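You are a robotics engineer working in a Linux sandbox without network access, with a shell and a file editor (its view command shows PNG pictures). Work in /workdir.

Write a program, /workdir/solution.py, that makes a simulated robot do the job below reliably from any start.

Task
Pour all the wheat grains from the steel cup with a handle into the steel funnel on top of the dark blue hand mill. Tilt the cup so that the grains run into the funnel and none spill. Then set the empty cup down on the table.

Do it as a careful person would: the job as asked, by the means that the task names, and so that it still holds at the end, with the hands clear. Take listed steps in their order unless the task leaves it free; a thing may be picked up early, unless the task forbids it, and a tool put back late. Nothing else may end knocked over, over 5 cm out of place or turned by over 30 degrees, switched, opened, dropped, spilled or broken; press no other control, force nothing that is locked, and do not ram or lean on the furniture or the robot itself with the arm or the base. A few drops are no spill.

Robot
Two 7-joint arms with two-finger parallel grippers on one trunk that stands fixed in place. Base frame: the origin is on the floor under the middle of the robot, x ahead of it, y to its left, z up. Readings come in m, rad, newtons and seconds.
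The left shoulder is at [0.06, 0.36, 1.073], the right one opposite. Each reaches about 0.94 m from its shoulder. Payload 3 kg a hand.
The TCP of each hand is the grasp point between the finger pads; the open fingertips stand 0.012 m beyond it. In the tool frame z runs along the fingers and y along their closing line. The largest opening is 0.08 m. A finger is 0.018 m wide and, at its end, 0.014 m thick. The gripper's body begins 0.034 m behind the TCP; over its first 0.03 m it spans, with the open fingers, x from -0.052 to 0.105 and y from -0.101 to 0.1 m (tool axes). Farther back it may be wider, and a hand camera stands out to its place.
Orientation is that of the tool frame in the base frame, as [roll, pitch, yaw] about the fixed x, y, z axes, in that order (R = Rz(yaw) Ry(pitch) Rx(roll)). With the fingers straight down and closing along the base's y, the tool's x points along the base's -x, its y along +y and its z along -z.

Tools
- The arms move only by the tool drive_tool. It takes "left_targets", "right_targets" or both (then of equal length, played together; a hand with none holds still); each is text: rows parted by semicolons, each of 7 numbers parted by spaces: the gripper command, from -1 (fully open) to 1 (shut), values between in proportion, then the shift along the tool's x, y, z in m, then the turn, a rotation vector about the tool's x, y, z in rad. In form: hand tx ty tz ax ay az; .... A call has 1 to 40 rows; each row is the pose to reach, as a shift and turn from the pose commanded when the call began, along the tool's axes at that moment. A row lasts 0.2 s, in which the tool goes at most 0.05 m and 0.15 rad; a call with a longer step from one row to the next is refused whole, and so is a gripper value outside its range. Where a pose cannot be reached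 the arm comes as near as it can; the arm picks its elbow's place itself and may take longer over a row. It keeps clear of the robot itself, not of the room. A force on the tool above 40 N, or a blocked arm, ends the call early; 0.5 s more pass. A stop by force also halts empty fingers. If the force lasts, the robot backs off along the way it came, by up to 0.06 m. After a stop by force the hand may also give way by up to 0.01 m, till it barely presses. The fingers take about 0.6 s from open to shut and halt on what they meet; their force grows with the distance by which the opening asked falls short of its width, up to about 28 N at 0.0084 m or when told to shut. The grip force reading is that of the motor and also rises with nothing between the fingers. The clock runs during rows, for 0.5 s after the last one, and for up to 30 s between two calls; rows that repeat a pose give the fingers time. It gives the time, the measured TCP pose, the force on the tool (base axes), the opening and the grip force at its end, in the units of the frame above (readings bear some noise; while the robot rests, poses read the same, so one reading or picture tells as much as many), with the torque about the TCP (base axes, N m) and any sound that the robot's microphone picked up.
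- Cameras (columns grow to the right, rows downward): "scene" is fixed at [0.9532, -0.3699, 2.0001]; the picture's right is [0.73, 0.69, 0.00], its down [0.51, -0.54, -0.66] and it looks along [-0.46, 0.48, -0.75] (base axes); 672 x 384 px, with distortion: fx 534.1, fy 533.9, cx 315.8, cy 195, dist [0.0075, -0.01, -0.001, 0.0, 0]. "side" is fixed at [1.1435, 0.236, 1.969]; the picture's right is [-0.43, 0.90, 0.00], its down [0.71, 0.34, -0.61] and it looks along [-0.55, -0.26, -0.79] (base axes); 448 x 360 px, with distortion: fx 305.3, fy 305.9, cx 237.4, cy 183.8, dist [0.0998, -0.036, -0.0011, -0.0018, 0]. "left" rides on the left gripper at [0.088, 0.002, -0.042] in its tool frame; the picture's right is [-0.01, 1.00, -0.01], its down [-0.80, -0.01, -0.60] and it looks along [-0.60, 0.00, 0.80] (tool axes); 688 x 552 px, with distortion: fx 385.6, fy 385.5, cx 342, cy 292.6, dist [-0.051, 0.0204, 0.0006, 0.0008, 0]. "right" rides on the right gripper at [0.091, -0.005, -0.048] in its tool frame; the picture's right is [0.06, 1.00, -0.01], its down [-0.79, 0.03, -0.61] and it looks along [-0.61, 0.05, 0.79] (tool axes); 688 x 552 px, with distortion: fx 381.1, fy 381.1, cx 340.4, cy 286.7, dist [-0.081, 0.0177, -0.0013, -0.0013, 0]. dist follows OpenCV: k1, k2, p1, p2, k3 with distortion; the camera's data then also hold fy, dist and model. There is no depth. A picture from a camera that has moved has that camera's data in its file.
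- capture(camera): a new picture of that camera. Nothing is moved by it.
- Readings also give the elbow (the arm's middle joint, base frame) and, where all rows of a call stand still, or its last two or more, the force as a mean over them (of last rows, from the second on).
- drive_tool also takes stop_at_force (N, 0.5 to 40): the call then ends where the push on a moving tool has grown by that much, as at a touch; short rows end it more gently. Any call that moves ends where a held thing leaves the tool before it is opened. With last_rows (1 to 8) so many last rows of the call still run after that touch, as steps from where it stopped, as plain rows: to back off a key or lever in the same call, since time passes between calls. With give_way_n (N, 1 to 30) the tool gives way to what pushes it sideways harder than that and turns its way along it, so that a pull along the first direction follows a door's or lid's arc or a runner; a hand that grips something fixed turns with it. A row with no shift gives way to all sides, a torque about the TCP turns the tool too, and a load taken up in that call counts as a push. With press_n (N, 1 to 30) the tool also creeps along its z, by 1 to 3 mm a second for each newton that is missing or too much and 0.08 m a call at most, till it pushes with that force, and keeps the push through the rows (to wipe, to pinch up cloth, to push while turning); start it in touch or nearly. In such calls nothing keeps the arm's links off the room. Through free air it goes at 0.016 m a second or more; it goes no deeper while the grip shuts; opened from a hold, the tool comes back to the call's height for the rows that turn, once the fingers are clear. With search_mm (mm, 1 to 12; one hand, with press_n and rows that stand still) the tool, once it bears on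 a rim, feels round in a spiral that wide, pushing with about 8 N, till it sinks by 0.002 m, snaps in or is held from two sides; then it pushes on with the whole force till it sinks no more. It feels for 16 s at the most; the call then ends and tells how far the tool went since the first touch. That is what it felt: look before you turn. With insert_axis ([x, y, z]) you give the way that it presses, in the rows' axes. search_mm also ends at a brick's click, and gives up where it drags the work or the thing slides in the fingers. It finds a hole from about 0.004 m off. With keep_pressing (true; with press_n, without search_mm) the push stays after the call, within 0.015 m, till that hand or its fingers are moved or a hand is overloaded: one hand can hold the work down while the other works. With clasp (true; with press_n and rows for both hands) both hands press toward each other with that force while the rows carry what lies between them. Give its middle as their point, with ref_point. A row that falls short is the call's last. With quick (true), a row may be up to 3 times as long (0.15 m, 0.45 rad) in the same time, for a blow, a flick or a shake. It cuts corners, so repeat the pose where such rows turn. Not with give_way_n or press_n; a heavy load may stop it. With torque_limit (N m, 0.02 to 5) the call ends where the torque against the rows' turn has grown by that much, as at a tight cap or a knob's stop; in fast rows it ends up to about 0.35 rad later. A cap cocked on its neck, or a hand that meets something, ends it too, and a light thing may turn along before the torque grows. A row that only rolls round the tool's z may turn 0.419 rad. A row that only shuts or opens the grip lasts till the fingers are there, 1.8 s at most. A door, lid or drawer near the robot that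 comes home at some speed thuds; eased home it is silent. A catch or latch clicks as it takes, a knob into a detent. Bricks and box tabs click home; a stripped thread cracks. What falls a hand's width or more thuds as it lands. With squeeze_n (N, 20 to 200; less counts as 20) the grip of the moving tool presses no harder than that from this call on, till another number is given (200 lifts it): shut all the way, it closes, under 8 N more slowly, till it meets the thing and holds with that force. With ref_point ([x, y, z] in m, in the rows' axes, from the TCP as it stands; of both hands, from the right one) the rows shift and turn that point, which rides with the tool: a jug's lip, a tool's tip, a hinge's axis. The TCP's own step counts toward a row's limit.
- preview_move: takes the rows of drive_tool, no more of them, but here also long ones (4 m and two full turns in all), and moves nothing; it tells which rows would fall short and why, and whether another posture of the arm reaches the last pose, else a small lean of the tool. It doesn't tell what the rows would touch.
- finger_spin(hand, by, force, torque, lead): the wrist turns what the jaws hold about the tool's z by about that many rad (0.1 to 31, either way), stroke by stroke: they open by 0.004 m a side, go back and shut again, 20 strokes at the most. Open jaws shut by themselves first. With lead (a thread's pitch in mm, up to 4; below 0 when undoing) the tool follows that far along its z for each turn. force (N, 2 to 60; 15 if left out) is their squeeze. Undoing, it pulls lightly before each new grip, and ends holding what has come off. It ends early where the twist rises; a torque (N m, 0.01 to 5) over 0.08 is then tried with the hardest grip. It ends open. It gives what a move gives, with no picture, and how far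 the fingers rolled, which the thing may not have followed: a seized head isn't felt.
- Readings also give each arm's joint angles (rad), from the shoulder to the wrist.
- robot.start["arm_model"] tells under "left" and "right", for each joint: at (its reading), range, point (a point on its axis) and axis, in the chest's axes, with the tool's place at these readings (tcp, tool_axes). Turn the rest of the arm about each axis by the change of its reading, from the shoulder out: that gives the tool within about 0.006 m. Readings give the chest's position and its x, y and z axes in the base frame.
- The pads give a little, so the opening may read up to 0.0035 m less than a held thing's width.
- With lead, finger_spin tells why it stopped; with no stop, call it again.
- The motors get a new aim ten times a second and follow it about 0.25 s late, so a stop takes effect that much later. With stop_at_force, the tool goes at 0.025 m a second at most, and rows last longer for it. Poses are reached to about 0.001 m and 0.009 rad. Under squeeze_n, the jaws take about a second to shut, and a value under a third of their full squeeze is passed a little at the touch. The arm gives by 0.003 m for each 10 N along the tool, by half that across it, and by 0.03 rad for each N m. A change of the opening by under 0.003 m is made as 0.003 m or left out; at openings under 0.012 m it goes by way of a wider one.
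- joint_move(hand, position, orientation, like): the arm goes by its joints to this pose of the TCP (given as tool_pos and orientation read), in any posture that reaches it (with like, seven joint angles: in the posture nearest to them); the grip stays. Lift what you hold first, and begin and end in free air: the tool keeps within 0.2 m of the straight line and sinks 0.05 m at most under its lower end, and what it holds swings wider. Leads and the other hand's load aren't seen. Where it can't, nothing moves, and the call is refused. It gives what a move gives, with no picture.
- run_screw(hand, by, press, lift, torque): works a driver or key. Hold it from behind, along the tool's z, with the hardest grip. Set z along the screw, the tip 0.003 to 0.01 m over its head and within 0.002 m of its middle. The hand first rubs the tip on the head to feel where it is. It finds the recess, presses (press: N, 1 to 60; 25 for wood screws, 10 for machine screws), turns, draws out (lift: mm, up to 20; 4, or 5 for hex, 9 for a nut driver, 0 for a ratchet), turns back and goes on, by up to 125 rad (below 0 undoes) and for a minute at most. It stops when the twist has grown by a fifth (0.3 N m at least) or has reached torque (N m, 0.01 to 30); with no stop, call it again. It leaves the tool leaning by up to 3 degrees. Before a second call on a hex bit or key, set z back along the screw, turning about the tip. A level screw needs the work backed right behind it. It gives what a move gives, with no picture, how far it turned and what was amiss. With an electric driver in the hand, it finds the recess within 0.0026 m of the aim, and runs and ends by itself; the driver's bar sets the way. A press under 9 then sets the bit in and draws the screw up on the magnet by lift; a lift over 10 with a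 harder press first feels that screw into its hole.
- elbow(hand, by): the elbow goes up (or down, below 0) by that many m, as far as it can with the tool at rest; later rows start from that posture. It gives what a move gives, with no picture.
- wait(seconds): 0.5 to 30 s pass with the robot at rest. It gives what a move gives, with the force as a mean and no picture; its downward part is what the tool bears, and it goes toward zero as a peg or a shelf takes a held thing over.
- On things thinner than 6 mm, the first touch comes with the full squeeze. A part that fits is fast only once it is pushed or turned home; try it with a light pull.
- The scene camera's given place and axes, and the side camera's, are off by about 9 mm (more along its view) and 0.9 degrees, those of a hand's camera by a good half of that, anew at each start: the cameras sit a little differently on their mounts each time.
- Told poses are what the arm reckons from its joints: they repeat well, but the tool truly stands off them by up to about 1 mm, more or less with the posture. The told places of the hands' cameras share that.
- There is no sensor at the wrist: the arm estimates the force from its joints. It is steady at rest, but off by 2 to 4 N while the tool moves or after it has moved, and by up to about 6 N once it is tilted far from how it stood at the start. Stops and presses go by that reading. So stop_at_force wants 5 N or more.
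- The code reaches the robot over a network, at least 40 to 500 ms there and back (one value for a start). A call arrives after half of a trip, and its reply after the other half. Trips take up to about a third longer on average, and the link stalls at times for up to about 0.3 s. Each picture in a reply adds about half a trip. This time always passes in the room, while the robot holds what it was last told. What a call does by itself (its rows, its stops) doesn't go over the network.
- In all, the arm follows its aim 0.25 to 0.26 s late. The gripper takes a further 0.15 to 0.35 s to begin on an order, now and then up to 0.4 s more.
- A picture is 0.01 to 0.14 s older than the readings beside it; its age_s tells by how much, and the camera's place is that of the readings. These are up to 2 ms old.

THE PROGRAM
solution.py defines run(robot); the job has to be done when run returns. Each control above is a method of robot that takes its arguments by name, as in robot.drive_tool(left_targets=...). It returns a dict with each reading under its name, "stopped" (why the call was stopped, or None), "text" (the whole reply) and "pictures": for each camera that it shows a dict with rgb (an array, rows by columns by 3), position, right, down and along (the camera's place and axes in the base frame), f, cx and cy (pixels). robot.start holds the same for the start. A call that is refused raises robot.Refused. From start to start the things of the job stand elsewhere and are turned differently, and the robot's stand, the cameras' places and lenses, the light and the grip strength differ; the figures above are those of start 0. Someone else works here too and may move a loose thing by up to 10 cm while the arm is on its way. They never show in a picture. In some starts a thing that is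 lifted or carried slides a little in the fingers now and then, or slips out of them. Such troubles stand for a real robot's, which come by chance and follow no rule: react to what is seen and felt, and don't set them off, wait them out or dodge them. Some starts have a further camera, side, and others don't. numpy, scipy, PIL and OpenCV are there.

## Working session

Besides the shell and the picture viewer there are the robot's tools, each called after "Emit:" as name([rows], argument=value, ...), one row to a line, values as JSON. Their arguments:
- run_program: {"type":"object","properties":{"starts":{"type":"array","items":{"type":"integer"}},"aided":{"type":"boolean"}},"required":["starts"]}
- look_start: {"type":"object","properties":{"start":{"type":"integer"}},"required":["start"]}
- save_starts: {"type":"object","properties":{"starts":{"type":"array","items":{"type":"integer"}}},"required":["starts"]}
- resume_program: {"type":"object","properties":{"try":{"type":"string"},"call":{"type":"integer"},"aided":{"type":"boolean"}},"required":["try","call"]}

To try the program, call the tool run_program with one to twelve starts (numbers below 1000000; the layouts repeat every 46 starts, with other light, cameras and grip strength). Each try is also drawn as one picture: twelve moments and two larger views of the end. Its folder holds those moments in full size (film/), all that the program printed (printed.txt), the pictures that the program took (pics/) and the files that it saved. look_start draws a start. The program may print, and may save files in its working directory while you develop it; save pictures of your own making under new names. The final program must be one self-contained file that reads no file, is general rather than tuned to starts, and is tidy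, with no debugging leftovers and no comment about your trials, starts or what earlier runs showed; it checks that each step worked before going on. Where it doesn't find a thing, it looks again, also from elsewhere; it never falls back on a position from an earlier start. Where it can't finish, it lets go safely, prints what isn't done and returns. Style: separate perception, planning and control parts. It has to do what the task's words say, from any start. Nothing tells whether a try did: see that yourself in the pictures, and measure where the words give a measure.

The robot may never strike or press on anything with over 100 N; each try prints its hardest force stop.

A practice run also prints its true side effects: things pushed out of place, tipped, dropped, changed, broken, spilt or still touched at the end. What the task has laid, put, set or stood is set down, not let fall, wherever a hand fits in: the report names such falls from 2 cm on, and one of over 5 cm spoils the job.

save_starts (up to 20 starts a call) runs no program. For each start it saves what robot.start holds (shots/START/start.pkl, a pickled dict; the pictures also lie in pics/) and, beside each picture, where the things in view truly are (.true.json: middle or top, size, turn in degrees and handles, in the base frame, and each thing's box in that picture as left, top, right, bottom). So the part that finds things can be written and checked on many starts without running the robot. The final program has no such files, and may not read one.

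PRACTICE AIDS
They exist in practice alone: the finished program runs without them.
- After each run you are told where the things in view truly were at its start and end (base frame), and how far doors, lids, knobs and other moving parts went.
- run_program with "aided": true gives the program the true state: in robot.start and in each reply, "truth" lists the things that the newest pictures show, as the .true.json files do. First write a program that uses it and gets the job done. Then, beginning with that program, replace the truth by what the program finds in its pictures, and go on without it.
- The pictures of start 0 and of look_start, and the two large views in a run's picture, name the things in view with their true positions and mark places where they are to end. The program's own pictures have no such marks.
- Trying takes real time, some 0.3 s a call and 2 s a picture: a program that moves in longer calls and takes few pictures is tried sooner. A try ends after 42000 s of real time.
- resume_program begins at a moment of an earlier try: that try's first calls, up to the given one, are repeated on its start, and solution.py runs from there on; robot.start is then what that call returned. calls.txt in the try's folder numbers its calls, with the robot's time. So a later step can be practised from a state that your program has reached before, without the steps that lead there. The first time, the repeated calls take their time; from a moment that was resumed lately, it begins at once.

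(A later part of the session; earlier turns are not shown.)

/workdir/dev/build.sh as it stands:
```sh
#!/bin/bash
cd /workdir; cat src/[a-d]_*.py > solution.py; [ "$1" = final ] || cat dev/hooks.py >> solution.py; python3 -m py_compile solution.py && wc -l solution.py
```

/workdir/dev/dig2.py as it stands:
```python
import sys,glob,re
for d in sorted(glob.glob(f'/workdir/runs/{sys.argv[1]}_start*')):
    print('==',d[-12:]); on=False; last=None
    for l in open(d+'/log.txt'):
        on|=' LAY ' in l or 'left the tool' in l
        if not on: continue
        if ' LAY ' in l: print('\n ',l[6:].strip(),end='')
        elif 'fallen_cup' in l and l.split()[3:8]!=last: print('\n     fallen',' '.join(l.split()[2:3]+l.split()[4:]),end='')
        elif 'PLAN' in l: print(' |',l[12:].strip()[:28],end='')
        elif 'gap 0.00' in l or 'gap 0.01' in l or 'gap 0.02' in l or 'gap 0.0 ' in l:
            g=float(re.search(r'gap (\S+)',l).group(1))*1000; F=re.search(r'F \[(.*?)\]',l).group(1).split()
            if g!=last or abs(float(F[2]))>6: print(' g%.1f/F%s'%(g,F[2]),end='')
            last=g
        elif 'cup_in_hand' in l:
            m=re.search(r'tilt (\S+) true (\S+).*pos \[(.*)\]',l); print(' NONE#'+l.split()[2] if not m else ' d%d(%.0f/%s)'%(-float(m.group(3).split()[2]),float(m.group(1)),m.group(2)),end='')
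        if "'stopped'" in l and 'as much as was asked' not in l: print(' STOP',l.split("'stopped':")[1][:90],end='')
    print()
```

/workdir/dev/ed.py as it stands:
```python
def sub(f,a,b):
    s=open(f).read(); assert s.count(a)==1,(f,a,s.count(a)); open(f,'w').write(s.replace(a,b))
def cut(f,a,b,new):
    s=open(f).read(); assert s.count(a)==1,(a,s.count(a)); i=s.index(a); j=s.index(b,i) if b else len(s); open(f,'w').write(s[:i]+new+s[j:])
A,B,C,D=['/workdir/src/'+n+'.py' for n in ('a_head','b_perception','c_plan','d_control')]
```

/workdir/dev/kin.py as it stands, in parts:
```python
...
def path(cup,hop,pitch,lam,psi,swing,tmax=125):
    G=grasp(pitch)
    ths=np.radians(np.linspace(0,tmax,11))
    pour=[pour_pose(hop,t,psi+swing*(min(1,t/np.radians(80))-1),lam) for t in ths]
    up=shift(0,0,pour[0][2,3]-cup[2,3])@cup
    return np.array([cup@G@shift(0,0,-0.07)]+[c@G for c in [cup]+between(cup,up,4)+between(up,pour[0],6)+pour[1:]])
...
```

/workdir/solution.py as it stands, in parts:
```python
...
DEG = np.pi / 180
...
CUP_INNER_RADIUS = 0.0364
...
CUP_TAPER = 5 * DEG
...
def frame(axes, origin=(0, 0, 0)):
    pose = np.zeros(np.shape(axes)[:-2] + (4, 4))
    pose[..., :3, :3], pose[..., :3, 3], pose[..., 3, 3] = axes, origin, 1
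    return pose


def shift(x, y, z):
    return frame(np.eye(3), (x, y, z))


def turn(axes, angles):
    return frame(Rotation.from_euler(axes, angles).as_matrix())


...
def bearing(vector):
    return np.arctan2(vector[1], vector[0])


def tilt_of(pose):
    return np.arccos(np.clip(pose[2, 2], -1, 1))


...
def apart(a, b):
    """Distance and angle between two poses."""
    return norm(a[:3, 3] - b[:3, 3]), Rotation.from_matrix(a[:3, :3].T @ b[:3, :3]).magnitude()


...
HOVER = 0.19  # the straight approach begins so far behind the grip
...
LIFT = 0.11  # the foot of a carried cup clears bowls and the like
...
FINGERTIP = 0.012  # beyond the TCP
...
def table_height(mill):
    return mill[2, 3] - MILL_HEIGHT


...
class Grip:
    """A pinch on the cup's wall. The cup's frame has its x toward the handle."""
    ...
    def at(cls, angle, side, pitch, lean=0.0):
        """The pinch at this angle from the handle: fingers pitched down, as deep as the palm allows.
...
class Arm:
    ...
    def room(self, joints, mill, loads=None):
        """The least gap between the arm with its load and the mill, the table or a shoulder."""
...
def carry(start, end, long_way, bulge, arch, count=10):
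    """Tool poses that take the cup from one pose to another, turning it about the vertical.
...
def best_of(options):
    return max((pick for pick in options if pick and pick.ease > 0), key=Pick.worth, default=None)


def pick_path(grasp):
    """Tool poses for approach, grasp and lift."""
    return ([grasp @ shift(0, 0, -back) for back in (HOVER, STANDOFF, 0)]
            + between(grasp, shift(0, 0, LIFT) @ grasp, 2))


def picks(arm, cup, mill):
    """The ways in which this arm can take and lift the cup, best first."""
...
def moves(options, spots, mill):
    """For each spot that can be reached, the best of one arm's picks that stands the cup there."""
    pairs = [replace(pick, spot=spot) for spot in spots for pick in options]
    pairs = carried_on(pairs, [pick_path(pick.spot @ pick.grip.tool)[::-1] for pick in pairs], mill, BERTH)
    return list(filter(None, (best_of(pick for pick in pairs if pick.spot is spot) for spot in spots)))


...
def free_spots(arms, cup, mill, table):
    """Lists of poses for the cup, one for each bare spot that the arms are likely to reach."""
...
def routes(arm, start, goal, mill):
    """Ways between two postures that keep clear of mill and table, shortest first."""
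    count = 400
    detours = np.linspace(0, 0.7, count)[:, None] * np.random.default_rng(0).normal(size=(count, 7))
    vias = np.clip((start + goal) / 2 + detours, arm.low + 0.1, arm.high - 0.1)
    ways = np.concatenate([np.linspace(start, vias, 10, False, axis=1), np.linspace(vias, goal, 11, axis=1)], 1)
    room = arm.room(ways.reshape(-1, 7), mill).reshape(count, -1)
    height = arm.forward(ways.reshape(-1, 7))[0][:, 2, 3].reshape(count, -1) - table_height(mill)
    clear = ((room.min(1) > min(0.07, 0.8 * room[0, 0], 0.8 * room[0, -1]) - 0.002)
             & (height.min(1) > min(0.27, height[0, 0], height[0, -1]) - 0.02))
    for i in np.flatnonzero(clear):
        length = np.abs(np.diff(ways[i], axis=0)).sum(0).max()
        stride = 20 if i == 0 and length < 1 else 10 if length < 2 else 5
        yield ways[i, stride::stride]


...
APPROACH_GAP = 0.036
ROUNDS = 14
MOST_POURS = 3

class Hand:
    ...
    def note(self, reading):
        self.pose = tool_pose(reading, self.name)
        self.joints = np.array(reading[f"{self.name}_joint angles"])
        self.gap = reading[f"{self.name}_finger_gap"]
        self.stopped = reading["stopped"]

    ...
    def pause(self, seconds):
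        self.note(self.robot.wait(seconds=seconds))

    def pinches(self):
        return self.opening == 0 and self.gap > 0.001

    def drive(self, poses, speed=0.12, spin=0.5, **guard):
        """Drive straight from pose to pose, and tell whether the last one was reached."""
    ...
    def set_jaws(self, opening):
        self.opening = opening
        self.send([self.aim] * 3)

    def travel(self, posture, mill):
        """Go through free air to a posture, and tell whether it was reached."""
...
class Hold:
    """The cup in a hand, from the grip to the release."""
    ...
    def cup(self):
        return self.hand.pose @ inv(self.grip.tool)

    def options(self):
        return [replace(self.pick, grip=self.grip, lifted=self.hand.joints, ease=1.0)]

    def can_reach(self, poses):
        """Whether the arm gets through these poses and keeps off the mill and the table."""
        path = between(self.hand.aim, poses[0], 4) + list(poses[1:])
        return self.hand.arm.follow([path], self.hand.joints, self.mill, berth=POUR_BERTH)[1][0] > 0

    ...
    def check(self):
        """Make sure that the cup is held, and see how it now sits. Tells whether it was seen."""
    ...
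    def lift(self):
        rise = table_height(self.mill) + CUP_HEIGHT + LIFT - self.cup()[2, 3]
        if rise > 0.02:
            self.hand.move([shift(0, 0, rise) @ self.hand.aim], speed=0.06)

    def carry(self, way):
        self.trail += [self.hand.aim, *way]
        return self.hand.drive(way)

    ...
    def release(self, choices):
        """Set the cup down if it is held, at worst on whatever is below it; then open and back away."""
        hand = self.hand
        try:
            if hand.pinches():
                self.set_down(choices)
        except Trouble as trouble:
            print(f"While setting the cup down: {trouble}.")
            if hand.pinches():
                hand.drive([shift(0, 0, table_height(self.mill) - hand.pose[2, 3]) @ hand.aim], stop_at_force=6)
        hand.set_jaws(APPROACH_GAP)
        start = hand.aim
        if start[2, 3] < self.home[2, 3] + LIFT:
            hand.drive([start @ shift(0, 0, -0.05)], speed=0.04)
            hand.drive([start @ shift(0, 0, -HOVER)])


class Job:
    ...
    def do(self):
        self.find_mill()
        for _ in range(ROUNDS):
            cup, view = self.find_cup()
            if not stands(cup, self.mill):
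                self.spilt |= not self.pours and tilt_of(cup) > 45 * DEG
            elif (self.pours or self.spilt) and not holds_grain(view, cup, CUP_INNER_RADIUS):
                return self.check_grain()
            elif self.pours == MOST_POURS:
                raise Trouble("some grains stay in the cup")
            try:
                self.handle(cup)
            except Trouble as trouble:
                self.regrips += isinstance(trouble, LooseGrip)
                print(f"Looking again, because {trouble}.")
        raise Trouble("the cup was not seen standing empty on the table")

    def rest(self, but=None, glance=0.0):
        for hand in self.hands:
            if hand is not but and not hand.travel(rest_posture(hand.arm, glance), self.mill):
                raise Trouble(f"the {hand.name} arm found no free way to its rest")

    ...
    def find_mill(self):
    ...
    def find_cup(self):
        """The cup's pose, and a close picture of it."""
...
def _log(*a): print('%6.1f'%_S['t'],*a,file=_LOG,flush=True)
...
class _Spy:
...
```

```bash
cd /workdir && cat > /tmp/e.py <<'EOF'
from ed import *
sub(C,'''    clear = ((room.min(1) > min(0.07, 0.8 * room[0, 0], 0.8 * room[0, -1]) - 0.002)
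''','''    at_ends = min(room[0, 0], room[0, -1])
    clear = ((room.min(1) > min(0.07, 0.8 * at_ends, at_ends) - 0.002)
''')
sub(D,'''        start = hand.aim
        if start[2, 3] < self.home[2, 3] + LIFT:
            hand.drive([start @ shift(0, 0, -0.05)], speed=0.04)
            hand.drive([start @ shift(0, 0, -HOVER)])
''','''        if hand.aim[2, 3] < self.home[2, 3] + LIFT:
            hover, standoff = pick_path(hand.aim)[:2]
            if hand.drive([standoff], speed=0.04) and self.can_reach([hover]):
                hand.drive([hover])
''')
sub(D,'''        self.find_mill()
        for _ in range(ROUNDS):
''','''        self.find_mill()
        setbacks = []
        for _ in range(ROUNDS):
''')
sub(D,'''            except Trouble as trouble:
                self.regrips += isinstance(trouble, LooseGrip)
                print(f"Looking again, because {trouble}.")
''','''            except LooseGrip as trouble:
                self.regrips += 1
                print(f"Gripping anew, because {trouble}.")
            except Trouble as trouble:
                setbacks.append(str(trouble))
                if setbacks.count(str(trouble)) == MOST_REPEATS:
                    raise
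                print(f"Looking again, because {trouble}.")
''')
sub(D,"self.pours == MOST_POURS","self.pours == MOST_REPEATS")
sub(D,"MOST_POURS = 3","MOST_REPEATS = 3  # of a pour, or of the same setback")
EOF
dev/py /tmp/e.py; cat > dev/x_lay.py <<'EOF'


_pour=Hold.pour; _sd=Hold.set_down; _S['lays']=None
def _pd(self):
    _pour(self); _S['lays']=0
Hold.pour=_pd
def _lay(self,choices):
    if _S['lays'] is None or _S['lays']>=4 or self.cup()[2,3]<self.home[2,3]+0.06: return _sd(self,choices)
    rng=np.random.default_rng(); hand=self.hand; P,M=_S['job'].table
    spots=list(islice(free_spots([hand.arm],self.home,self.mill,(P,(M-0.02)*(P[:,0]<0.62))),4))
    move=next(filter(None,(best_of(moves(self.options(),spots[i][rng.integers(3)::3],self.mill)) for i in rng.permutation(len(spots)))),None)
    if not move: _log('LAY nomove',len(spots))
    if not move or not self.carry(move.way): return _sd(self,choices)
    self.check(); _S['lays']+=1; _log('LAY here')
    hand.drive([shift(0,0,0.04)@hand.aim]); hand.set_jaws(0.016); hand.pause(1)
Hold.set_down=_lay
_do=Job.do
def _do2(self):
    _S['job']=self; return _do(self)
Job.do=_do2
_st=stands
def stands(cup,mill): return _st(cup,mill) and (_S['lays'] is None or _S['lays']>=4 or _S['t']>600)
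EOF
dev/build.sh; cat dev/x_lay.py >> solution.py
```

```text
1304 solution.py
```

Emit:
run_program(starts=[51,52,54,56,57,64], aided=true)

```text
start 51: the program ran to its end; ended at 432 s after 233 calls; force stops 0; side effects: wheat cup was dropped, not set down; picture: runs/026_start51/film.png
truly, at the start (base frame, m): cup of wheat middle [0.704, 0.084, 0.904], turned -44.0 degrees; grain mill's hopper middle [0.735, -0.133, 1.179], turned 1.0 degrees
truly, at the end (base frame, m): cup of wheat middle [0.506, 0.457, 0.904], turned 59.0 degrees; grain mill's hopper middle [0.735, -0.133, 1.179], turned 1.0 degrees
truly, parts that move: grain mill crank turns from 0 (shut) to 360 (open) degrees: 0 at the start, 0 to 0 on the way, 0 at the end; burr screw turns from 0 (shut) to 90 (open) degrees: 0 at the start, 0 to 0 on the way, 0 at the end; grain mill crank grip turns from 0 (shut) to 360 (open) degrees: 0 at the start, 0 to 0 on the way, 0 at the end; kitchen scale tare button slides from 0 (shut) to 2 (open) mm: -0 at the start, -0 to -0 on the way, -0 at the end; table right north drawer slides from 0 (shut) to 288 (open) mm: 0 at the start, 0 to 0 on the way, 0 at the end
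Gripping anew, because the cup has slid toward the fingertips.
Looking again, because the cup is no longer where it was seen.
The wheat is in the funnel and the empty cup stands on the table.

start 52: the program ran to its end; ended at 354 s after 167 calls; force stops 0; side effects: none; picture: runs/026_start52/film.png
truly, at the start (base frame, m): cup of wheat middle [0.863, 0.299, 0.899], turned -62.0 degrees; grain mill's hopper middle [0.717, -0.139, 1.174], turned 5.0 degrees
truly, at the end (base frame, m): cup of wheat middle [0.486, -0.192, 0.897], turned -61.0 degrees; grain mill's hopper middle [0.717, -0.139, 1.174], turned 5.0 degrees
truly, parts that move: grain mill crank turns from 0 (shut) to 360 (open) degrees: 0 at the start, 0 to 0 on the way, 0 at the end; burr screw turns from 0 (shut) to 90 (open) degrees: 0 at the start, 0 to 0 on the way, 0 at the end; kitchen scale tare button slides from 0 (shut) to 2 (open) mm: -0 at the start, -0 to -0 on the way, -0 at the end; grain mill crank grip turns from 0 (shut) to 360 (open) degrees: 0 at the start, 0 to 0 on the way, 0 at the end
Looking again, because the cup is no longer where it was seen.
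Looking again, because neither hand can get at the cup.
Looking again, because neither hand can get at the cup.
Not done: neither hand can get at the cup. The cup has been poured.

start 54: the program ran to its end; ended at 312 s after 136 calls; force stops 0; side effects: wheat cup tipped; picture: runs/026_start54/film.png
truly, at the start (base frame, m): cup of wheat middle [0.675, 0.248, 0.899], turned 76.0 degrees; grain mill's hopper middle [0.667, -0.213, 1.174], turned 5.0 degrees
truly, at the end (base frame, m): cup of wheat middle [0.302, 0.349, 0.883], turned 45.0 degrees; grain mill's hopper middle [0.667, -0.213, 1.174], turned 5.0 degrees
truly, parts that move: burr screw turns from 0 (shut) to 90 (open) degrees: 0 at the start, 0 to 0 on the way, 0 at the end; grain mill crank turns from 0 (shut) to 360 (open) degrees: 0 at the start, 0 to 0 on the way, 0 at the end; kitchen scale tare button slides from 0 (shut) to 2 (open) mm: -0 at the start, -0 to -0 on the way, -0 at the end; grain mill crank grip turns from 0 (shut) to 360 (open) degrees: 0 at the start, 0 to 0 on the way, 0 at the end
While setting the cup down: the cup has slipped out of the fingers.
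Looking again, because neither hand can get at the cup.
Looking again, because neither hand can get at the cup.
Not done: neither hand can get at the cup. The cup has been poured.

start 56: the program ran to its end; ended at 599 s after 308 calls; force stops 0; side effects: wheat cup was dropped, not set down; picture: runs/026_start56/film.png
truly, at the start (base frame, m): cup of wheat middle [0.819, -0.043, 0.901], turned -175.0 degrees; grain mill's hopper middle [0.691, -0.177, 1.176], turned -6.0 degrees
truly, at the end (base frame, m): cup of wheat middle [0.681, 0.221, 0.901], turned -60.0 degrees; grain mill's hopper middle [0.691, -0.177, 1.176], turned -6.0 degrees
truly, parts that move: grain mill crank turns from 0 (shut) to 360 (open) degrees: 0 at the start, 0 to 0 on the way, 0 at the end; burr screw turns from 0 (shut) to 90 (open) degrees: 0 at the start, 0 to 0 on the way, 0 at the end; grain mill crank grip turns from 0 (shut) to 360 (open) degrees: 0 at the start, 0 to 0 on the way, 0 at the end; kitchen scale tare button slides from 0 (shut) to 2 (open) mm: -0 at the start, -0 to -0 on the way, -0 at the end; table left south drawer slides from 0 (shut) to 288 (open) mm: 0 at the start, 0 to 0 on the way, 0 at the end; table right north drawer slides from 0 (shut) to 288 (open) mm: 0 at the start, 0 to 0 on the way, 0 at the end
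Gripping anew, because the cup has slid toward the fingertips.
Looking again, because the cup is no longer where it was seen.
While setting the cup down: the cup has slipped out of the fingers.
Gripping anew, because the cup is not seen where the fingers should hold it.
The wheat is in the funnel and the empty cup stands on the table.

start 57: the program ran to its end; ended at 274 s after 140 calls; force stops 0; side effects: wheat cup was dropped, not set down; picture: runs/026_start57/film.png
truly, at the start (base frame, m): cup of wheat middle [0.372, 0.157, 0.902], turned -156.0 degrees; grain mill's hopper middle [0.661, -0.249, 1.177], turned 4.0 degrees
truly, at the end (base frame, m): cup of wheat middle [0.393, 0.169, 0.902], turned -1.0 degrees; grain mill's hopper middle [0.661, -0.249, 1.177], turned 4.0 degrees
truly, parts that move: grain mill crank turns from 0 (shut) to 360 (open) degrees: 0 at the start, 0 to 0 on the way, 0 at the end; burr screw turns from 0 (shut) to 90 (open) degrees: 0 at the start, 0 to 0 on the way, 0 at the end; kitchen scale tare button slides from 0 (shut) to 2 (open) mm: -0 at the start, -0 to -0 on the way, -0 at the end; grain mill crank grip turns from 0 (shut) to 360 (open) degrees: 0 at the start, 0 to 0 on the way, 0 at the end
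The wheat is in the funnel and the empty cup stands on the table.

start 64: the program ran to its end; ended at 531 s after 244 calls; force stops 0; side effects: wheat cup tipped; wheat cup was dropped, not set down; picture: runs/026_start64/film.png
truly, at the start (base frame, m): cup of wheat middle [0.728, 0.267, 0.894], turned 126.0 degrees; grain mill's hopper middle [0.693, -0.184, 1.169], turned -2.0 degrees
truly, at the end (base frame, m): cup of wheat middle [0.483, 1.155, 0.019], turned 91.0 degrees; grain mill's hopper middle [0.693, -0.184, 1.169], turned -2.0 degrees
truly, parts that move: grain mill crank turns from 0 (shut) to 360 (open) degrees: 0 at the start, 0 to 0 on the way, 0 at the end; burr screw turns from 0 (shut) to 90 (open) degrees: 0 at the start, 0 to 0 on the way, 0 at the end; kitchen scale tare button slides from 0 (shut) to 2 (open) mm: -0 at the start, -0 to -0 on the way, -0 at the end; grain mill crank grip turns from 0 (shut) to 360 (open) degrees: 0 at the start, 0 to 0 on the way, 0 at the end; table right north drawer slides from 0 (shut) to 288 (open) mm: 0 at the start, 0 to 0 on the way, 0 at the end
Gripping anew, because the cup is not seen where the fingers should hold it.
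Not done: the cup was not found on the table. The cup has been poured.
```

```bash
cd /workdir && python3 dev/dig2.py 026 | cut -c1-260
```

```text
== /026_start51

  LAY here g3.0/F-2. g15.8/F-1. | left ease 1.00 cost 0.17 sid g3.0/F1. d25(1/0) d24(0/0) d24(1/0)
  LAY here g15.8/F1. | left ease 1.00 cost 0.01 sid g3.0/F2. d26(1/0) d26(1/0) d26(0/1)
  LAY here g15.8/F-1.
     fallen 66 tilt 87.7 true 85 err [-1. -0. -1.] | left ease 1.00 cost 0.02 sid g29.4/F16. g2.6/F-2. d3(26/26) d4(26/26) d5(0/0) d5(0/0) d4(0/0) | left ease 1.00 cost 0.02 sid | left ease 1.00 cost 0.03 sid d28(0/0) d27(1/0) d27(0/1)
  LAY here g15.8/F-0.
== /026_start52

  LAY nomove 4 d29(1/0) d29(1/0) d29(1/0) g2.9/F1. d29(0/0) d29(2/1) d28(2/2) | right ease 1.00 cost 0.05 si
     fallen 57 tilt 30.9 true 30 err [-1. 2. 1.] | None
     fallen 65 tilt 31.3 true 30 err [-1. 3. 1.] | None
     fallen 73 tilt 30.7 true 30 err [-1. 2. 0.] | None
== /026_start54

  LAY here g2.9/F-2. g16.0/F-0. | right ease 1.00 cost 0.01 si g2.8/F3. d28(1/0) d25(0/0) g0.0/F1. STOP  'stopped in row 10 (right hand): the held thing left the tool; the commanded pose is now 
     fallen 51 tilt 85.5 true 85 err [-0. 1. 1.] | None
     fallen 56 tilt 85.3 true 85 err [-0. 1. 1.] | None
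     fallen 61 tilt 84.9 true 85 err [-1. 1. 1.] | None
== /026_start56

  LAY here g2.9/F-0. g16.0/F1.
     fallen 41 tilt 89.1 true 85 err [ 1. -1. 1.] | right ease 1.00 cost 0.02 si g3.4/F-1. d5(27/28) d6(28/28) g2.7/F-1. d6(2/2) d5(1/0) d5(0/0) | left ease 0.97 cost 0.05 sid | left ease 1.00 cost 0.01 sid g2.9/F-1. d28(1/0) d27(1/0) d27(0/1)
  LAY here g16.0/F-1.
     fallen 78 tilt 85.1 true 85 err [-1. -1. -0.] | left ease 1.00 cost 0.03 sid g5.1/F0. NONE#81 g0.0/F-1. STOP  'stopped in row 16 (left hand): the held thing left the tool; the commanded pose is now t | left ease 1.00 cost 0.01 sid g2.9/F-0. d28(0/0) d28(0
  LAY here g16.0/F0. | left ease 1.00 cost 0.03 sid g2.9/F-1. d26(1/0) d23(1/0) d23(0/1)
  LAY here g16.0/F-0.
     fallen 117 tilt 28.9 true 30 err [ 1. -2. -4.] | left ease 1.00 cost 0.02 sid g2.9/F-2. NONE#120 d30(27/28) d29(27/28) d29(0/1) d29(0/1) d29(0/0)
== /026_start57

  LAY here g3.0/F-2. g16.0/F-0. | right ease 1.00 cost 0.01 si g2.7/F1. d27(0/0) d27(0/0) d27(0/0)
  LAY here g15.8/F0. | right ease 1.00 cost 0.01 si g2.7/F1. d27(0/0) d28(0/0) d27(0/0)
  LAY here g15.8/F0. | left ease 1.00 cost 0.01 sid g2.7/F1. d26(1/0) d27(0/0) d27(1/0)
  LAY here g15.8/F0.
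== /026_start64

  LAY nomove 4 d25(1/1) d26(0/1) d26(0/2) g2.9/F-0. d25(2/0) d25(0/1) d25(0/1) | left ease 1.00 cost 0.02 sid d27(0/0) d27(1/0) d27(0/1)
  LAY here g15.9/F-1. | left ease 1.00 cost 0.02 sid g2.9/F1. d27(1/0) d26(1/0) d26(0/0)
  LAY here g15.9/F-0. | left ease 1.00 cost 0.03 sid g2.9/F2. d28(1/0) d28(1/0) d28(0/1)
  LAY here g15.9/F-1.
     fallen 85 tilt 85.8 true 85 err [-1. -0. 1.] | left ease 1.00 cost 0.02 sid g29.6/F16. g8.8/F5. NONE#88 g5.1/F-1. d36(8/3)
  LAY here g5.2/F-2. g16.3/F-1.
     fallen 96 NONE
     fallen 100 NONE
     fallen 101 NONE
```

```bash
cd /workdir && s=52; n=$(grep -n "LAY" runs/026_start$s/log.txt | head -1 | cut -d: -f1); sed -n "$((n-2)),\$p" runs/026_start$s/log.txt | grep -v bare_table | cut -c1-200 | head -52; for s in 51 56; do echo == $s; grep -B4 -A5 "cup_again NONE" runs/026_start$s/log.txt | cut -c1-180; done
```

```text
 134.0 SEE 32 cup_in_hand tilt 124.7 true 125 err [-1.  2.  0.] rot [-0.3  0.4 -0.1] pos [-31.9  12.2 -28.2]
 140.8 drive r [ 0.668 -0.291  1.297] q [0.04 0.36 0.   0.98 0.17 1.89 1.55]  room 0.101 gap 0.0029 F [ 0. -0. -1.] 
 140.8 LAY nomove 4
 140.8 SEE 33 cup_in_hand tilt 0.8 true 0 err [1. 2. 1.] rot [ 0.  -0.7  0. ] pos [-31.5  13.4 -29.4]
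 140.8 SEE 34 cup_in_hand tilt 0.8 true 0 err [1. 2. 1.] rot [-0.   0.1 -0. ] pos [-31.4  13.5 -29.4]
 140.8 SEE 35 cup_in_hand tilt 0.8 true 0 err [1. 2. 1.] rot [ 0.  -0.1  0. ] pos [-31.4  13.5 -29.5]
 148.4 drive r [ 0.46  -0.023  1.02 ] q [ 0.36  0.09  0.35  2.06 -0.03  1.19  0.5 ]  room 0.094 gap 0.0029 F [ 1. -1.  1.] 
 148.4 SEE 36 cup_in_hand tilt 0.5 true 0 err [-2.  1.  1.] rot [ 0.3 -0.2  0. ] pos [-31.6  12.9 -29.5]
 152.7 drive r [ 0.461 -0.023  0.941] q [ 0.37  0.21  0.34  2.13 -0.07  1.01  0.53]  room 0.066 gap 0.0029 F [ 2. -0. -1.] 
 152.7 SEE 37 cup_in_hand tilt 1.8 true 1 err [0. 0. 2.] rot [ 0.7 -1.6  0.1] pos [-32.5  11.3 -29.7]
 156.7 drive r [ 0.461 -0.022  0.913] q [ 0.37  0.27  0.33  2.13 -0.08  0.98  0.54]  room 0.050 gap 0.0029 F [ 2. -1.  1.] {'stopped': "stopped in row 15 (right hand): the force on the tool changed by
 156.7 SEE 38 cup_in_hand tilt 1.7 true 2 err [-1. -0.  0.] rot [0.1 2.  0. ] pos [-32.   12.8 -28.8]
 158.8 drive r [ 0.46  -0.024  0.913] q [ 0.37  0.26  0.33  2.14 -0.07  0.97  0.53]  room 0.049 gap 0.0358 F [ 2. -0. -1.] 
 161.2 drive r [ 0.473 -0.015  0.982] q [ 0.36  0.2   0.34  2.03 -0.04  1.14  0.51]  room 0.076 gap 0.0358 F [ 1.  0. -1.] 
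 162.8 drive r [ 0.495 -0.001  1.099] q [ 0.36  0.17  0.35  1.75 -0.03  1.45  0.5 ]  room 0.089 gap 0.0358 F [ 1. -1. -2.] 
 164.5 joint r [ 0.487 -0.22   1.322] q [ 0.34 -0.22  0.03  1.65 -0.12  1.81 -0.07] dq 0.02 room 0.177 gap 0.0358 F [ 1.  0. -1.] 
 166.8 joint r [ 0.321 -0.45   1.452] q [ 0.34 -0.6  -0.3   1.55 -0.21  2.17 -0.65] dq 0.02 room 0.325 gap 0.0358 F [-0.  0.  1.] 
 166.8 SEE 40 locate_cups [array([ 0.47 , -0.054,  0.941])] true ([0.477, -0.077, 0.899], 0)
 166.8 SEE 41 locate_newcomers [array([ 0.47 , -0.07 ,  0.895])] true ([0.477, -0.077, 0.899], 0)
 169.4 joint r [ 0.46  -0.194  1.353] q [ 0.49 -0.19  0.11  1.57 -0.42  1.96 -0.52] dq 0.06 room 0.211 gap 0.0358 F [ 1. -1.  0.] 
 171.8 joint r [ 0.472 -0.022  1.095] q [ 0.61  0.29  0.25  1.62 -0.39  1.81 -0.51] dq 0.03 room 0.128 gap 0.0358 F [ 2. -1. -1.] 
 171.8 SEE 42 find [ 0.465 -0.055  0.94 ] cup err [-0.2  1.4 -1.4]
 171.8 SEE 43 cup_pose yaw -60 true -60.0
 173.7 joint r [0.452 0.022 1.077] q [ 0.77  0.44  0.3   1.54 -0.7   1.97 -0.65] dq 0.02 room 0.203 gap 0.0358 F [ 2. -1.  0.] 
 173.7 SEE 44 find [ 0.465 -0.056  0.939] cup err [-0.5  0.6 -2.1]
 173.7 SEE 45 cup_pose yaw -61 true -60.0
 173.7 PLAN right ease 1.00 cost 0.05 side 1 pitch 79 ang 128 spot [0.68  0.128 0.941]
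 181.5 drive r [0.452 0.022 1.076] q [ 0.77  0.45  0.3   1.54 -0.7   1.97 -0.65]  room 0.201 gap 0.0358 F [ 2. -2. -1.] 
 183.6 joint r [ 0.419 -0.017  1.099] q [ 0.41 -0.14  0.4   2.13 -0.13  1.22 -0.61] dq 0.01 room 0.160 gap 0.0358 F [ 1. -1. -0.] 
 184.4 drive r [ 0.419 -0.017  1.098] q [ 0.41 -0.14  0.4   2.13 -0.13  1.22 -0.61]  room 0.159 gap 0.0358 F [ 1. -1. -0.] 
 184.4 SEE 46 find [ 0.465 -0.055  0.94 ] cup err [ 0.1  1.7 -0.9]
 184.4 SEE 47 cup_again tilt 0.0 true 0 err [ 0.  2. -1.]
 186.8 drive r [ 0.427 -0.038  0.981] q [ 0.39 -0.02  0.38  2.33 -0.21  0.92 -0.55]  room 0.120 gap 0.0358 F [ 1. -0.  1.] 
 186.8 SEE 48 find NONE
 186.8 SEE 49 cup_again NONE
 188.3 drive r [ 0.427 -0.038  0.981] q [ 0.39 -0.02  0.38  2.33 -0.21  0.92 -0.55]  room 0.120 gap 0.0358 F [1. 0. 1.] 
 190.7 drive r [ 0.422 -0.025  1.05 ] q [ 0.4  -0.1   0.39  2.22 -0.15  1.1  -0.59]  room 0.143 gap 0.0358 F [ 1. -1. -2.] 
 192.3 drive r [ 0.414 -0.004  1.167] q [ 0.42 -0.15  0.4   1.96 -0.12  1.4  -0.62]  room 0.166 gap 0.0358 F [ 0. -0. -2.] 
 194.5 joint r [ 0.32  -0.45   1.453] q [ 0.33 -0.6  -0.3   1.55 -0.2   2.17 -0.65] dq 0.03 room 0.325 gap 0.0358 F [ 0. -1. -0.] 
 194.5 SEE 51 locate_cups [array([ 0.485, -0.186,  0.941])] true ([0.486, -0.192, 0.897], 30)
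 194.5 SEE 52 locate_newcomers [array([ 0.48 , -0.19 ,  0.895])] true ([0.486, -0.192, 0.897], 30)
 197.6 joint r [ 0.465 -0.16   1.095] q [ 0.38 -0.26  0.29  2.34 -0.61  1.23 -1.17] dq 0.00 room 0.104 gap 0.0358 F [ 2. -0. -0.] 
 197.6 SEE 53 find NONE
 199.6 joint r [ 0.467 -0.109  1.077] q [ 0.44  0.14  0.43  1.98 -0.74  1.75 -0.71] dq 0.01 room 0.096 gap 0.0358 F [ 3. -0. -1.] 
 199.6 SEE 54 find NONE
 201.2 joint r [ 0.457 -0.139  1.079] q [ 0.35 -0.02  0.36  2.07 -0.46  1.58 -0.66] dq 0.02 room 0.073 gap 0.0358 F [ 2.  0. -1.] 
 202.6 joint r [ 0.473 -0.199  1.097] q [ 0.22 -0.17  0.22  2.16 -0.15  1.42 -0.57] dq 0.04 room 0.083 gap 0.0358 F [ 0.  1. -1.] 
 202.6 SEE 55 find NONE
 204.7 joint r [ 0.46  -0.165  1.079] q [ 0.36 -0.27  0.31  2.39 -0.61  1.18 -1.16] dq 0.03 room 0.099 gap 0.0358 F [ 1. -0. -0.] 
 206.6 joint r [ 0.463 -0.21   1.08 ] q [ 0.22 -0.2   0.2   2.23 -0.15  1.38 -0.58] dq 0.03 room 0.095 gap 0.0358 F [ 1.  1. -1.] 
 208.0 joint r [ 0.435 -0.127  1.042] q [ 0.35 -0.02  0.38  2.17 -0.4   1.48 -0.59] dq 0.02 room 0.082 gap 0.0358 F [ 3. -2. -1.] 
 209.3 joint r [ 0.459 -0.105  1.061] q [ 0.44  0.16  0.44  2.   -0.73  1.73 -0.68] dq 0.00 room 0.101 gap 0.0358 F [ 2. -0. -1.] 
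== 51
 355.9 SEE 81 find [0.621 0.272 0.946] cup err [ 0.4 -1.8 -0.7]
 355.9 SEE 82 cup_again tilt 0.0 true 0 err [ 0. -2. -0.]
 358.3 drive l [0.634 0.311 0.987] q [-0.02  0.26  0.08  1.92  0.08  1.13  0.03]  room 0.151 gap 0.0356 F [-1. -1.  2.] 
 358.3 SEE 83 find NONE
 358.3 SEE 84 cup_again NONE
 359.7 drive l [0.634 0.311 0.987] q [-0.02  0.26  0.08  1.92  0.08  1.13  0.03]  room 0.152 gap 0.0356 F [-1. -1.  2.] 
 362.1 drive l [0.646 0.319 1.055] q [-0.03  0.23  0.08  1.78  0.08  1.3   0.03]  room 0.220 gap 0.0356 F [ 0. -2.  0.] 
 363.7 drive l [0.666 0.328 1.174] q [-0.04  0.27  0.07  1.42  0.08  1.62  0.04]  room 0.292 gap 0.0356 F [ 0. -0. -0.] 
 366.7 joint l [0.32  0.45  1.453] q [ 0.25 -0.59 -0.27  1.55 -0.18  2.15 -0.68] dq 0.02 room 0.325 gap 0.0356 F [-0. -2.  2.] 
 366.7 SEE 85 bare_table 
== 56
 271.9 SEE 56 find [0.453 0.253 0.944] cup err [-0.1  1.3  1.1]
 271.9 SEE 57 cup_again tilt 0.0 true 0 err [-0.  2.  1.]
 274.2 drive l [0.471 0.216 0.985] q [ 0.27 -0.2   0.12  2.54 -0.24  0.83 -1.82]  room 0.152 gap 0.0359 F [-0.  1.  1.] 
 274.2 SEE 58 find [0.523 0.276 0.944] cup err [-5.1 -2.2  1.5]
 274.2 SEE 59 cup_again NONE
 275.5 drive l [0.471 0.215 0.985] q [ 0.27 -0.2   0.12  2.54 -0.24  0.83 -1.82]  room 0.151 gap 0.0359 F [-0.  1.  1.] 
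 277.9 drive l [0.466 0.203 1.053] q [ 0.3  -0.31  0.13  2.45 -0.19  1.02 -1.85]  room 0.213 gap 0.0359 F [-1. -1. -0.] 
 279.7 drive l [0.458 0.18  1.171] q [ 0.33 -0.38  0.15  2.21 -0.14  1.34 -1.87]  room 0.238 gap 0.0359 F [-0. -1. -0.] 
 281.5 joint l [0.434 0.307 1.337] q [ 0.33 -0.49 -0.08  1.88 -0.17  1.75 -1.26] dq 0.01 room 0.281 gap 0.0359 F [ 1. -1. -1.] 
 283.2 joint l [0.32  0.45  1.453] q [ 0.32 -0.6  -0.3   1.55 -0.2   2.16 -0.65] dq 0.02 room 0.325 gap 0.0359 F [ 0.  1. -0.] 
```

```bash
cd /workdir && head -30 dev/x_grip4.py; for r in 026_start51 026_start56 026_start64 024_start52 024_start57 022_start120 022_start125; do echo $r $(wc -l < runs/$r/calls.txt) $(grep "locate_newcomers.*, 85)" runs/$r/log.txt | awk '{print $1}' | head -2); done; sed -n 100,106p runs/026_start51/calls.txt | cut -c1-160
```

```text
def _cup(r):
    t=[t for t in r['truth'] if 'wheat' in t['name']][0]; y=t['yaw']*DEG; c=np.array(t['centre'])
    return shift(c[0]-0.0235*np.cos(y),c[1]-0.0235*np.sin(y),t['foot_top_z'][1])@turn('z',y),t
_note=Hand.note
def _n(self,r): _note(self,r); self.last=r
Hand.note=_n
def run(robot):
    import json
    out=open('res.txt','w')
    s=robot.start; h=[t for t in s['truth'] if 'hopper' in t['name']][0]
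    mill=shift(*h['centre'][:2],h['foot_top_z'][1])@turn('z',h['yaw']*DEG)
    job=Job(robot); job.regrips=5; job.do(); job.rest()
    cup,t=_cup(robot.capture(camera='left')); home=cup
    hand=min(job.hands,key=lambda h:norm(h.arm.shoulder-cup[:3,3]))
    hand.set_jaws(0.03)
    angles=ANGLES; pitches=PITCHES
    best=None
    for a in range(54,307,36):
        for side in (1,-1):
            globals()['grips']=lambda:[(Grip.at(-side*a*DEG,side,p*DEG),0) for p in pitches]
            ps=picks(hand.arm,cup,mill); sc=sum(p.ease for p in ps)-0.002*abs(a-144)
            if len(ps)==len(pitches) and (best is None or sc>best[0]): best=(sc,a,side,ps[0])
    _,a,side,pick=best
    hand.travel(pick.ready,mill); hand.drive([pick_path(cup,pick.grip)[1]]); robot.capture(camera=hand.name)
    heading=bearing(cup[:3,0])-side*a*DEG
    rng=np.random.default_rng(int(cup[0,3]*1e4))
    for n in range(COUNT):
        p=pitches[rng.integers(len(pitches))]; grip=Grip.at(-side*a*DEG,side,p*DEG)
026_start51 233 254.0
026_start56 308 155.5 329.7
026_start64 244 305.3 380.7
024_start52 305 256.5
024_start57 90 97.5
022_start120 213 158.9
022_start125 278 216.5 266.4
100 186.6 s capture
101 189.4 s drive_tool
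102 189.4 s capture
103 198.6 s drive_tool
104 201.2 s drive_tool
105 201.2 s capture
106 202.6 s drive_tool
```

```bash
cd /workdir && cat > dev/x_pinch.py <<'EOF'


def _grip(angle, side, lean, f, pitch=80*DEG):
    depth = 0.034 * np.sin(pitch) - 0.019 * np.cos(pitch) - 0.002
    reach = depth + FINGERTIP; rise = f*reach*(1-np.cos(lean)); slant=(reach-rise)*np.tan(lean)
    wall = turn("z", angle) @ shift(CUP_INNER_RADIUS, -0.001 * side, 0) @ turn("y", CUP_TAPER)
    pinch = shift(0, 0, -depth) @ turn("yz", [-np.pi / 2 - pitch, -side * np.pi / 2])
    return Grip(wall @ pinch, wall @ turn("y", lean) @ shift(slant / 2, 0, rise) @ pinch, slant, side)
def _lay(hand,hold,mill):
    c=hold.cup(); h=bearing(-(hand.pose[:3,3]-c[:3,3])) if tilt_of(c)<15*DEG else bearing(c[:3,2])
    R=turn('z',h)@turn('y',58*DEG-tilt_of(c))@turn('z',-h)@frame(c[:3,:3])
    g=shift(*_S['mid'][:2],table_height(mill)+0.052)@R@shift(0,0,0.0425)@hold.grip.tool
    hand.drive([shift(0,0,0.04)@g,g],speed=0.06); hand.set_jaws(0.08); hand.drive([g@shift(0,0,-0.07),shift(0,0,0.1)@g@shift(0,0,-0.07)],speed=0.06)
def run(robot):
    robot=_Spy(robot); job=Job(robot); job.do(); mill=job.mill; rng=np.random.default_rng(); out=open('res.txt','w')
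    arms=[h.arm for h in job.hands]; P,M=job.table; _S['mid']=P[(M.clip(0,0.13)-0.1*norm(P[:,:2]-[0.5,0.15],axis=1)-(P[:,0]>0.62)).argmax()]
    CF=CONFIGS; order=rng.permutation(len(CF)); k=0; g0=grips
    for n in range(COUNT):
        cup,_=job.find_cup(); lying=tilt_of(cup)>50*DEG
        lean,f,ramp=CF[order[k%len(CF)]]
        globals()['grips']=(lambda c:[(_grip(bearing(c[2]),s,lean*DEG,f),0) for s in (1,-1)]) if lying else (lambda c:[(Grip.at(a*DEG,s,80*DEG),0.3*(c@turn('z',a*DEG))[0,0]*-1) for a in (90,-90) for s in (1,-1)])
        pick=best_of(sum((picks(a,cup,mill) for a in arms),[]))
        if pick is None: print('nopick',lean,file=out,flush=True); k+=1; continue
        hand=job.hands[arms.index(pick.arm)]; job.rest(but=hand); hand.set_jaws(min(0.08,APPROACH_GAP+pick.grip.slant)); hand.travel(pick.ready,mill)
        hold=Hold(hand,pick,cup,mill,0); path=pick_path(cup@pick.grip.entry); hand.drive(path[:2]); hand.drive(path[2:3],stop_at_force=7)
        if ramp and lying:
            N=12; up=hand.aim[2,:3]*ramp; rows=[[1-2*hand.opening*(1-s)/0.08,*(up*max(0,(s-0.4)/0.6)),0,0,0] for s in np.arange(1,N+1)/N]
            r=robot.drive_tool(**{hand.name+'_targets':'; '.join(' '.join('%.5f'%v for v in row) for row in rows)}); hand.note(r); hand.opening=0; hand.aim=hand.pose if hand.stopped else shift(0,0,ramp)@hand.aim
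        else: hand.set_jaws(0)
        g1=hand.gap; hand.drive([shift(0,0,0.03)@hand.aim]*3,speed=0.025); g2=hand.gap; seen=hand.pinches() and hold.check()
        if lying:
            k+=1; print('lean',lean,'f',f,'ramp',ramp,'tilt0 %d'%(tilt_of(cup)/DEG),'gaps %.1f %.1f'%(g1*1000,g2*1000),'seen',seen,'depth %.0f'%(hold.grip.depth()*1000),'rot %.0f'%(apart(hold.grip.tool,pick.grip.tool)[1]/DEG),'n',_S['n'],file=out,flush=True)
        if hand.pinches(): hold.lift(); _lay(hand,hold,mill)
        else: hand.set_jaws(0.05); hand.drive([shift(0,0,0.1)@hand.aim])
CONFIGS=[(50,1,0),(50,0.6,0),(62,0.7,0),(50,0.6,0.02),(62,0.7,0.02),(42,0.6,0)]; COUNT=9
EOF
dev/build.sh; cat dev/x_pinch.py >> solution.py
```

```text
1304 solution.py
```

Emit:
run_program(starts=[57,109,116,117,118,123], aided=true)

```text
start 57: the program crashed; ended at 222 s after 103 calls; force stops 0; side effects: none; picture: runs/027_start57/film.png
truly, at the start (base frame, m): cup of wheat middle [0.372, 0.157, 0.902], turned -156.0 degrees; grain mill's hopper middle [0.661, -0.249, 1.177], turned 4.0 degrees
truly, at the end (base frame, m): cup of wheat middle [0.484, 0.411, 0.9], turned 164.0 degrees; grain mill's hopper middle [0.661, -0.249, 1.177], turned 4.0 degrees; kitchen scale tare button middle [0.373, 0.069, 0.878], slid to -0.0 (shut 0.0, open 0.002); yellow bowl middle [0.861, 0.187, 0.894], turned -10.0 degrees
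truly, parts that move: grain mill crank turns from 0 (shut) to 360 (open) degrees: 0 at the start, 0 to 0 on the way, 0 at the end; burr screw turns from 0 (shut) to 90 (open) degrees: 0 at the start, 0 to 0 on the way, 0 at the end; kitchen scale tare button slides from 0 (shut) to 2 (open) mm: -0 at the start, -0 to -0 on the way, -0 at the end; grain mill crank grip turns from 0 (shut) to 360 (open) degrees: 0 at the start, 0 to 0 on the way, 0 at the end
Traceback (most recent call last):
  File "solution.py", line 1337, in run
    if hand.pinches(): hold.lift(); _lay(hand,hold,mill)
                       ~~~~~~~~~^^
  File "solution.py", line 1022, in lift
    self.hand.move([shift(0, 0, rise) @ self.hand.aim], speed=0.06)
    ~~~~~~~~~~~~~~^^^^^^^^^^^^^^^^^^^^^^^^^^^^^^^^^^^^^^^^^^^^^^^^^
  File "solution.py", line 940, in move
    raise Trouble(f"the {self.name} hand did not get through ({self.stopped or 'out of reach'})")
<run_path>.Trouble: the left hand did not get through (stopped in row 4 (left hand): the held thing left the tool; the commanded pose is now the measured one)

start 109: the program ran to its end; ended at 1290 s after 502 calls; force stops 0; side effects: wheat cup tipped; picture: runs/027_start109/film.png
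truly, at the start (base frame, m): cup of wheat middle [0.818, -0.056, 0.905], turned -65.0 degrees; grain mill's hopper middle [0.637, -0.264, 1.18], turned -6.0 degrees
truly, at the end (base frame, m): cup of wheat middle [0.534, 0.205, 0.889], turned -39.0 degrees; grain mill's hopper middle [0.637, -0.264, 1.18], turned -6.0 degrees; kitchen scale tare button middle [0.367, 0.067, 0.881], slid to -0.0 (shut 0.0, open 0.002); kitchen scale middle [0.447, 0.004, 0.871], turned -161.0 degrees
truly, parts that move: grain mill crank turns from 0 (shut) to 360 (open) degrees: 0 at the start, 0 to 0 on the way, 0 at the end; burr screw turns from 0 (shut) to 90 (open) degrees: 0 at the start, 0 to 0 on the way, 0 at the end; grain mill crank grip turns from 0 (shut) to 360 (open) degrees: 0 at the start, 0 to 0 on the way, 0 at the end; kitchen scale tare button slides from 0 (shut) to 2 (open) mm: -0 at the start, -0 to -0 on the way, -0 at the end; table right north drawer slides from 0 (shut) to 288 (open) mm: 0 at the start, 0 to 0 on the way, 0 at the end; table left south drawer slides from 0 (shut) to 288 (open) mm: 0 at the start, 0 to 0 on the way, 0 at the end
Gripping anew, because the cup is not seen where the fingers should hold it.

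start 116: the program ran to its end; ended at 823 s after 330 calls; force stops 1, the hardest at 51 N; side effects: wheat cup tipped; picture: runs/027_start116/film.png
truly, at the start (base frame, m): cup of wheat middle [0.694, 0.148, 0.901], turned -138.0 degrees; grain mill's hopper middle [0.686, -0.086, 1.176], turned 1.0 degrees
truly, at the end (base frame, m): cup of wheat middle [0.612, 0.28, 0.886], turned -172.0 degrees; grain mill's hopper middle [0.686, -0.086, 1.176], turned 1.0 degrees; kitchen scale middle [0.49, 0.148, 0.867], turned -136.0 degrees; yellow bowl middle [0.848, 0.299, 0.894], turned 49.0 degrees; kitchen scale tare button middle [0.391, 0.172, 0.877], slid to -0.0 (shut 0.0, open 0.002); grain mill crank middle [0.6, -0.088, 1.026], turned to 0.0 degrees (shut 0.0, open 360.0); grain mill crank grip middle [0.546, -0.089, 0.928], turned to 0.0 degrees (shut 0.0, open 360.0)
truly, parts that move: grain mill crank turns from 0 (shut) to 360 (open) degrees: 0 at the start, 0 to 0 on the way, 0 at the end; burr screw turns from 0 (shut) to 90 (open) degrees: 0 at the start, 0 to 0 on the way, 0 at the end; grain mill crank grip turns from 0 (shut) to 360 (open) degrees: 0 at the start, 0 to 0 on the way, 0 at the end; kitchen scale tare button slides from 0 (shut) to 2 (open) mm: -0 at the start, -0 to -0 on the way, -0 at the end; table left south drawer slides from 0 (shut) to 288 (open) mm: 0 at the start, 0 to 0 on the way, 0 at the end; table right north drawer slides from 0 (shut) to 288 (open) mm: 0 at the start, 0 to 0 on the way, 0 at the end

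start 117: the program ran to its end; ended at 843 s after 360 calls; force stops 2, the hardest at 58 N; side effects: wheat cup tipped; picture: runs/027_start117/film.png
truly, at the start (base frame, m): cup of wheat middle [0.693, 0.483, 0.901], turned 79.0 degrees; grain mill's hopper middle [0.726, -0.086, 1.176], turned 4.0 degrees
truly, at the end (base frame, m): cup of wheat middle [0.537, 0.461, 0.885], turned 98.0 degrees; grain mill's hopper middle [0.726, -0.086, 1.176], turned 4.0 degrees; kitchen scale tare button middle [0.411, 0.28, 0.877], slid to -0.0 (shut 0.0, open 0.002); kitchen scale middle [0.478, 0.203, 0.867], turned -172.0 degrees; yellow bowl middle [0.877, 0.275, 0.893], turned 45.0 degrees
truly, parts that move: grain mill crank turns from 0 (shut) to 360 (open) degrees: 0 at the start, 0 to 0 on the way, 0 at the end; burr screw turns from 0 (shut) to 90 (open) degrees: 0 at the start, 0 to 0 on the way, 0 at the end; kitchen scale tare button slides from 0 (shut) to 2 (open) mm: -0 at the start, -0 to -0 on the way, -0 at the end; grain mill crank grip turns from 0 (shut) to 360 (open) degrees: 0 at the start, 0 to 0 on the way, 0 at the end; table left south drawer slides from 0 (shut) to 288 (open) mm: 0 at the start, 0 to 0 on the way, 0 at the end
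Gripping anew, because the cup has slid toward the fingertips.

start 118: the program ran to its end; ended at 945 s after 360 calls; force stops 2, the hardest at 46 N; side effects: wheat cup tipped; picture: runs/027_start118/film.png
truly, at the start (base frame, m): cup of wheat middle [0.843, 0.268, 0.906], turned 138.0 degrees; grain mill's hopper middle [0.715, -0.265, 1.182], turned -7.0 degrees
truly, at the end (base frame, m): cup of wheat middle [0.622, 0.358, 0.891], turned 45.0 degrees; grain mill's hopper middle [0.715, -0.265, 1.182], turned -7.0 degrees; kitchen scale middle [0.528, -0.003, 0.873], turned -145.0 degrees; kitchen scale tare button middle [0.434, 0.036, 0.883], slid to -0.0 (shut 0.0, open 0.002)
truly, parts that move: grain mill crank turns from 0 (shut) to 360 (open) degrees: 0 at the start, 0 to 0 on the way, 0 at the end; burr screw turns from 0 (shut) to 90 (open) degrees: 0 at the start, 0 to 0 on the way, 0 at the end; kitchen scale tare button slides from 0 (shut) to 2 (open) mm: -0 at the start, -0 to -0 on the way, -0 at the end; grain mill crank grip turns from 0 (shut) to 360 (open) degrees: 0 at the start, 0 to 0 on the way, 0 at the end; table right north drawer slides from 0 (shut) to 288 (open) mm: 0 at the start, 0 to 0 on the way, 0 at the end

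start 123: the program crashed; ended at 824 s after 350 calls; force stops 0; side effects: wheat cup tipped; picture: runs/027_start123/film.png
truly, at the start (base frame, m): cup of wheat middle [0.732, 0.239, 0.909], turned 85.0 degrees; grain mill's hopper middle [0.732, -0.082, 1.184], turned 5.0 degrees
truly, at the end (base frame, m): cup of wheat middle [0.627, 0.378, 0.906], turned 49.0 degrees; grain mill's hopper middle [0.732, -0.082, 1.184], turned 5.0 degrees; kitchen scale tare button middle [0.53, 0.247, 0.885], slid to -0.0 (shut 0.0, open 0.002); kitchen scale middle [0.536, 0.145, 0.875], turned 151.0 degrees; yellow bowl middle [0.921, 0.218, 0.901], turned -24.0 degrees; grain mill crank middle [0.646, -0.09, 1.034], turned to 0.0 degrees (shut 0.0, open 360.0)
truly, parts that move: grain mill crank turns from 0 (shut) to 360 (open) degrees: 0 at the start, 0 to 0 on the way, 0 at the end; burr screw turns from 0 (shut) to 90 (open) degrees: 0 at the start, 0 to 0 on the way, 0 at the end; kitchen scale tare button slides from 0 (shut) to 2 (open) mm: -0 at the start, -0 to -0 on the way, -0 at the end; grain mill crank grip turns from 0 (shut) to 360 (open) degrees: 0 at the start, 0 to 0 on the way, 0 at the end; table left south drawer slides from 0 (shut) to 288 (open) mm: 0 at the start, 0 to 0 on the way, 0 at the end; table right north drawer slides from 0 (shut) to 288 (open) mm: 0 at the start, 0 to 0 on the way, 0 at the end
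Traceback (most recent call last):
  File "solution.py", line 1337, in run
    if hand.pinches(): hold.lift(); _lay(hand,hold,mill)
                       ~~~~~~~~~^^
  File "solution.py", line 1022, in lift
    self.hand.move([shift(0, 0, rise) @ self.hand.aim], speed=0.06)
    ~~~~~~~~~~~~~~^^^^^^^^^^^^^^^^^^^^^^^^^^^^^^^^^^^^^^^^^^^^^^^^^
  File "solution.py", line 940, in move
    raise Trouble(f"the {self.name} hand did not get through ({self.stopped or 'out of reach'})")
<run_path>.Trouble: the left hand did not get through (stopped in row 5 (left hand): the held thing left the tool; the commanded pose is now the measured one)
```

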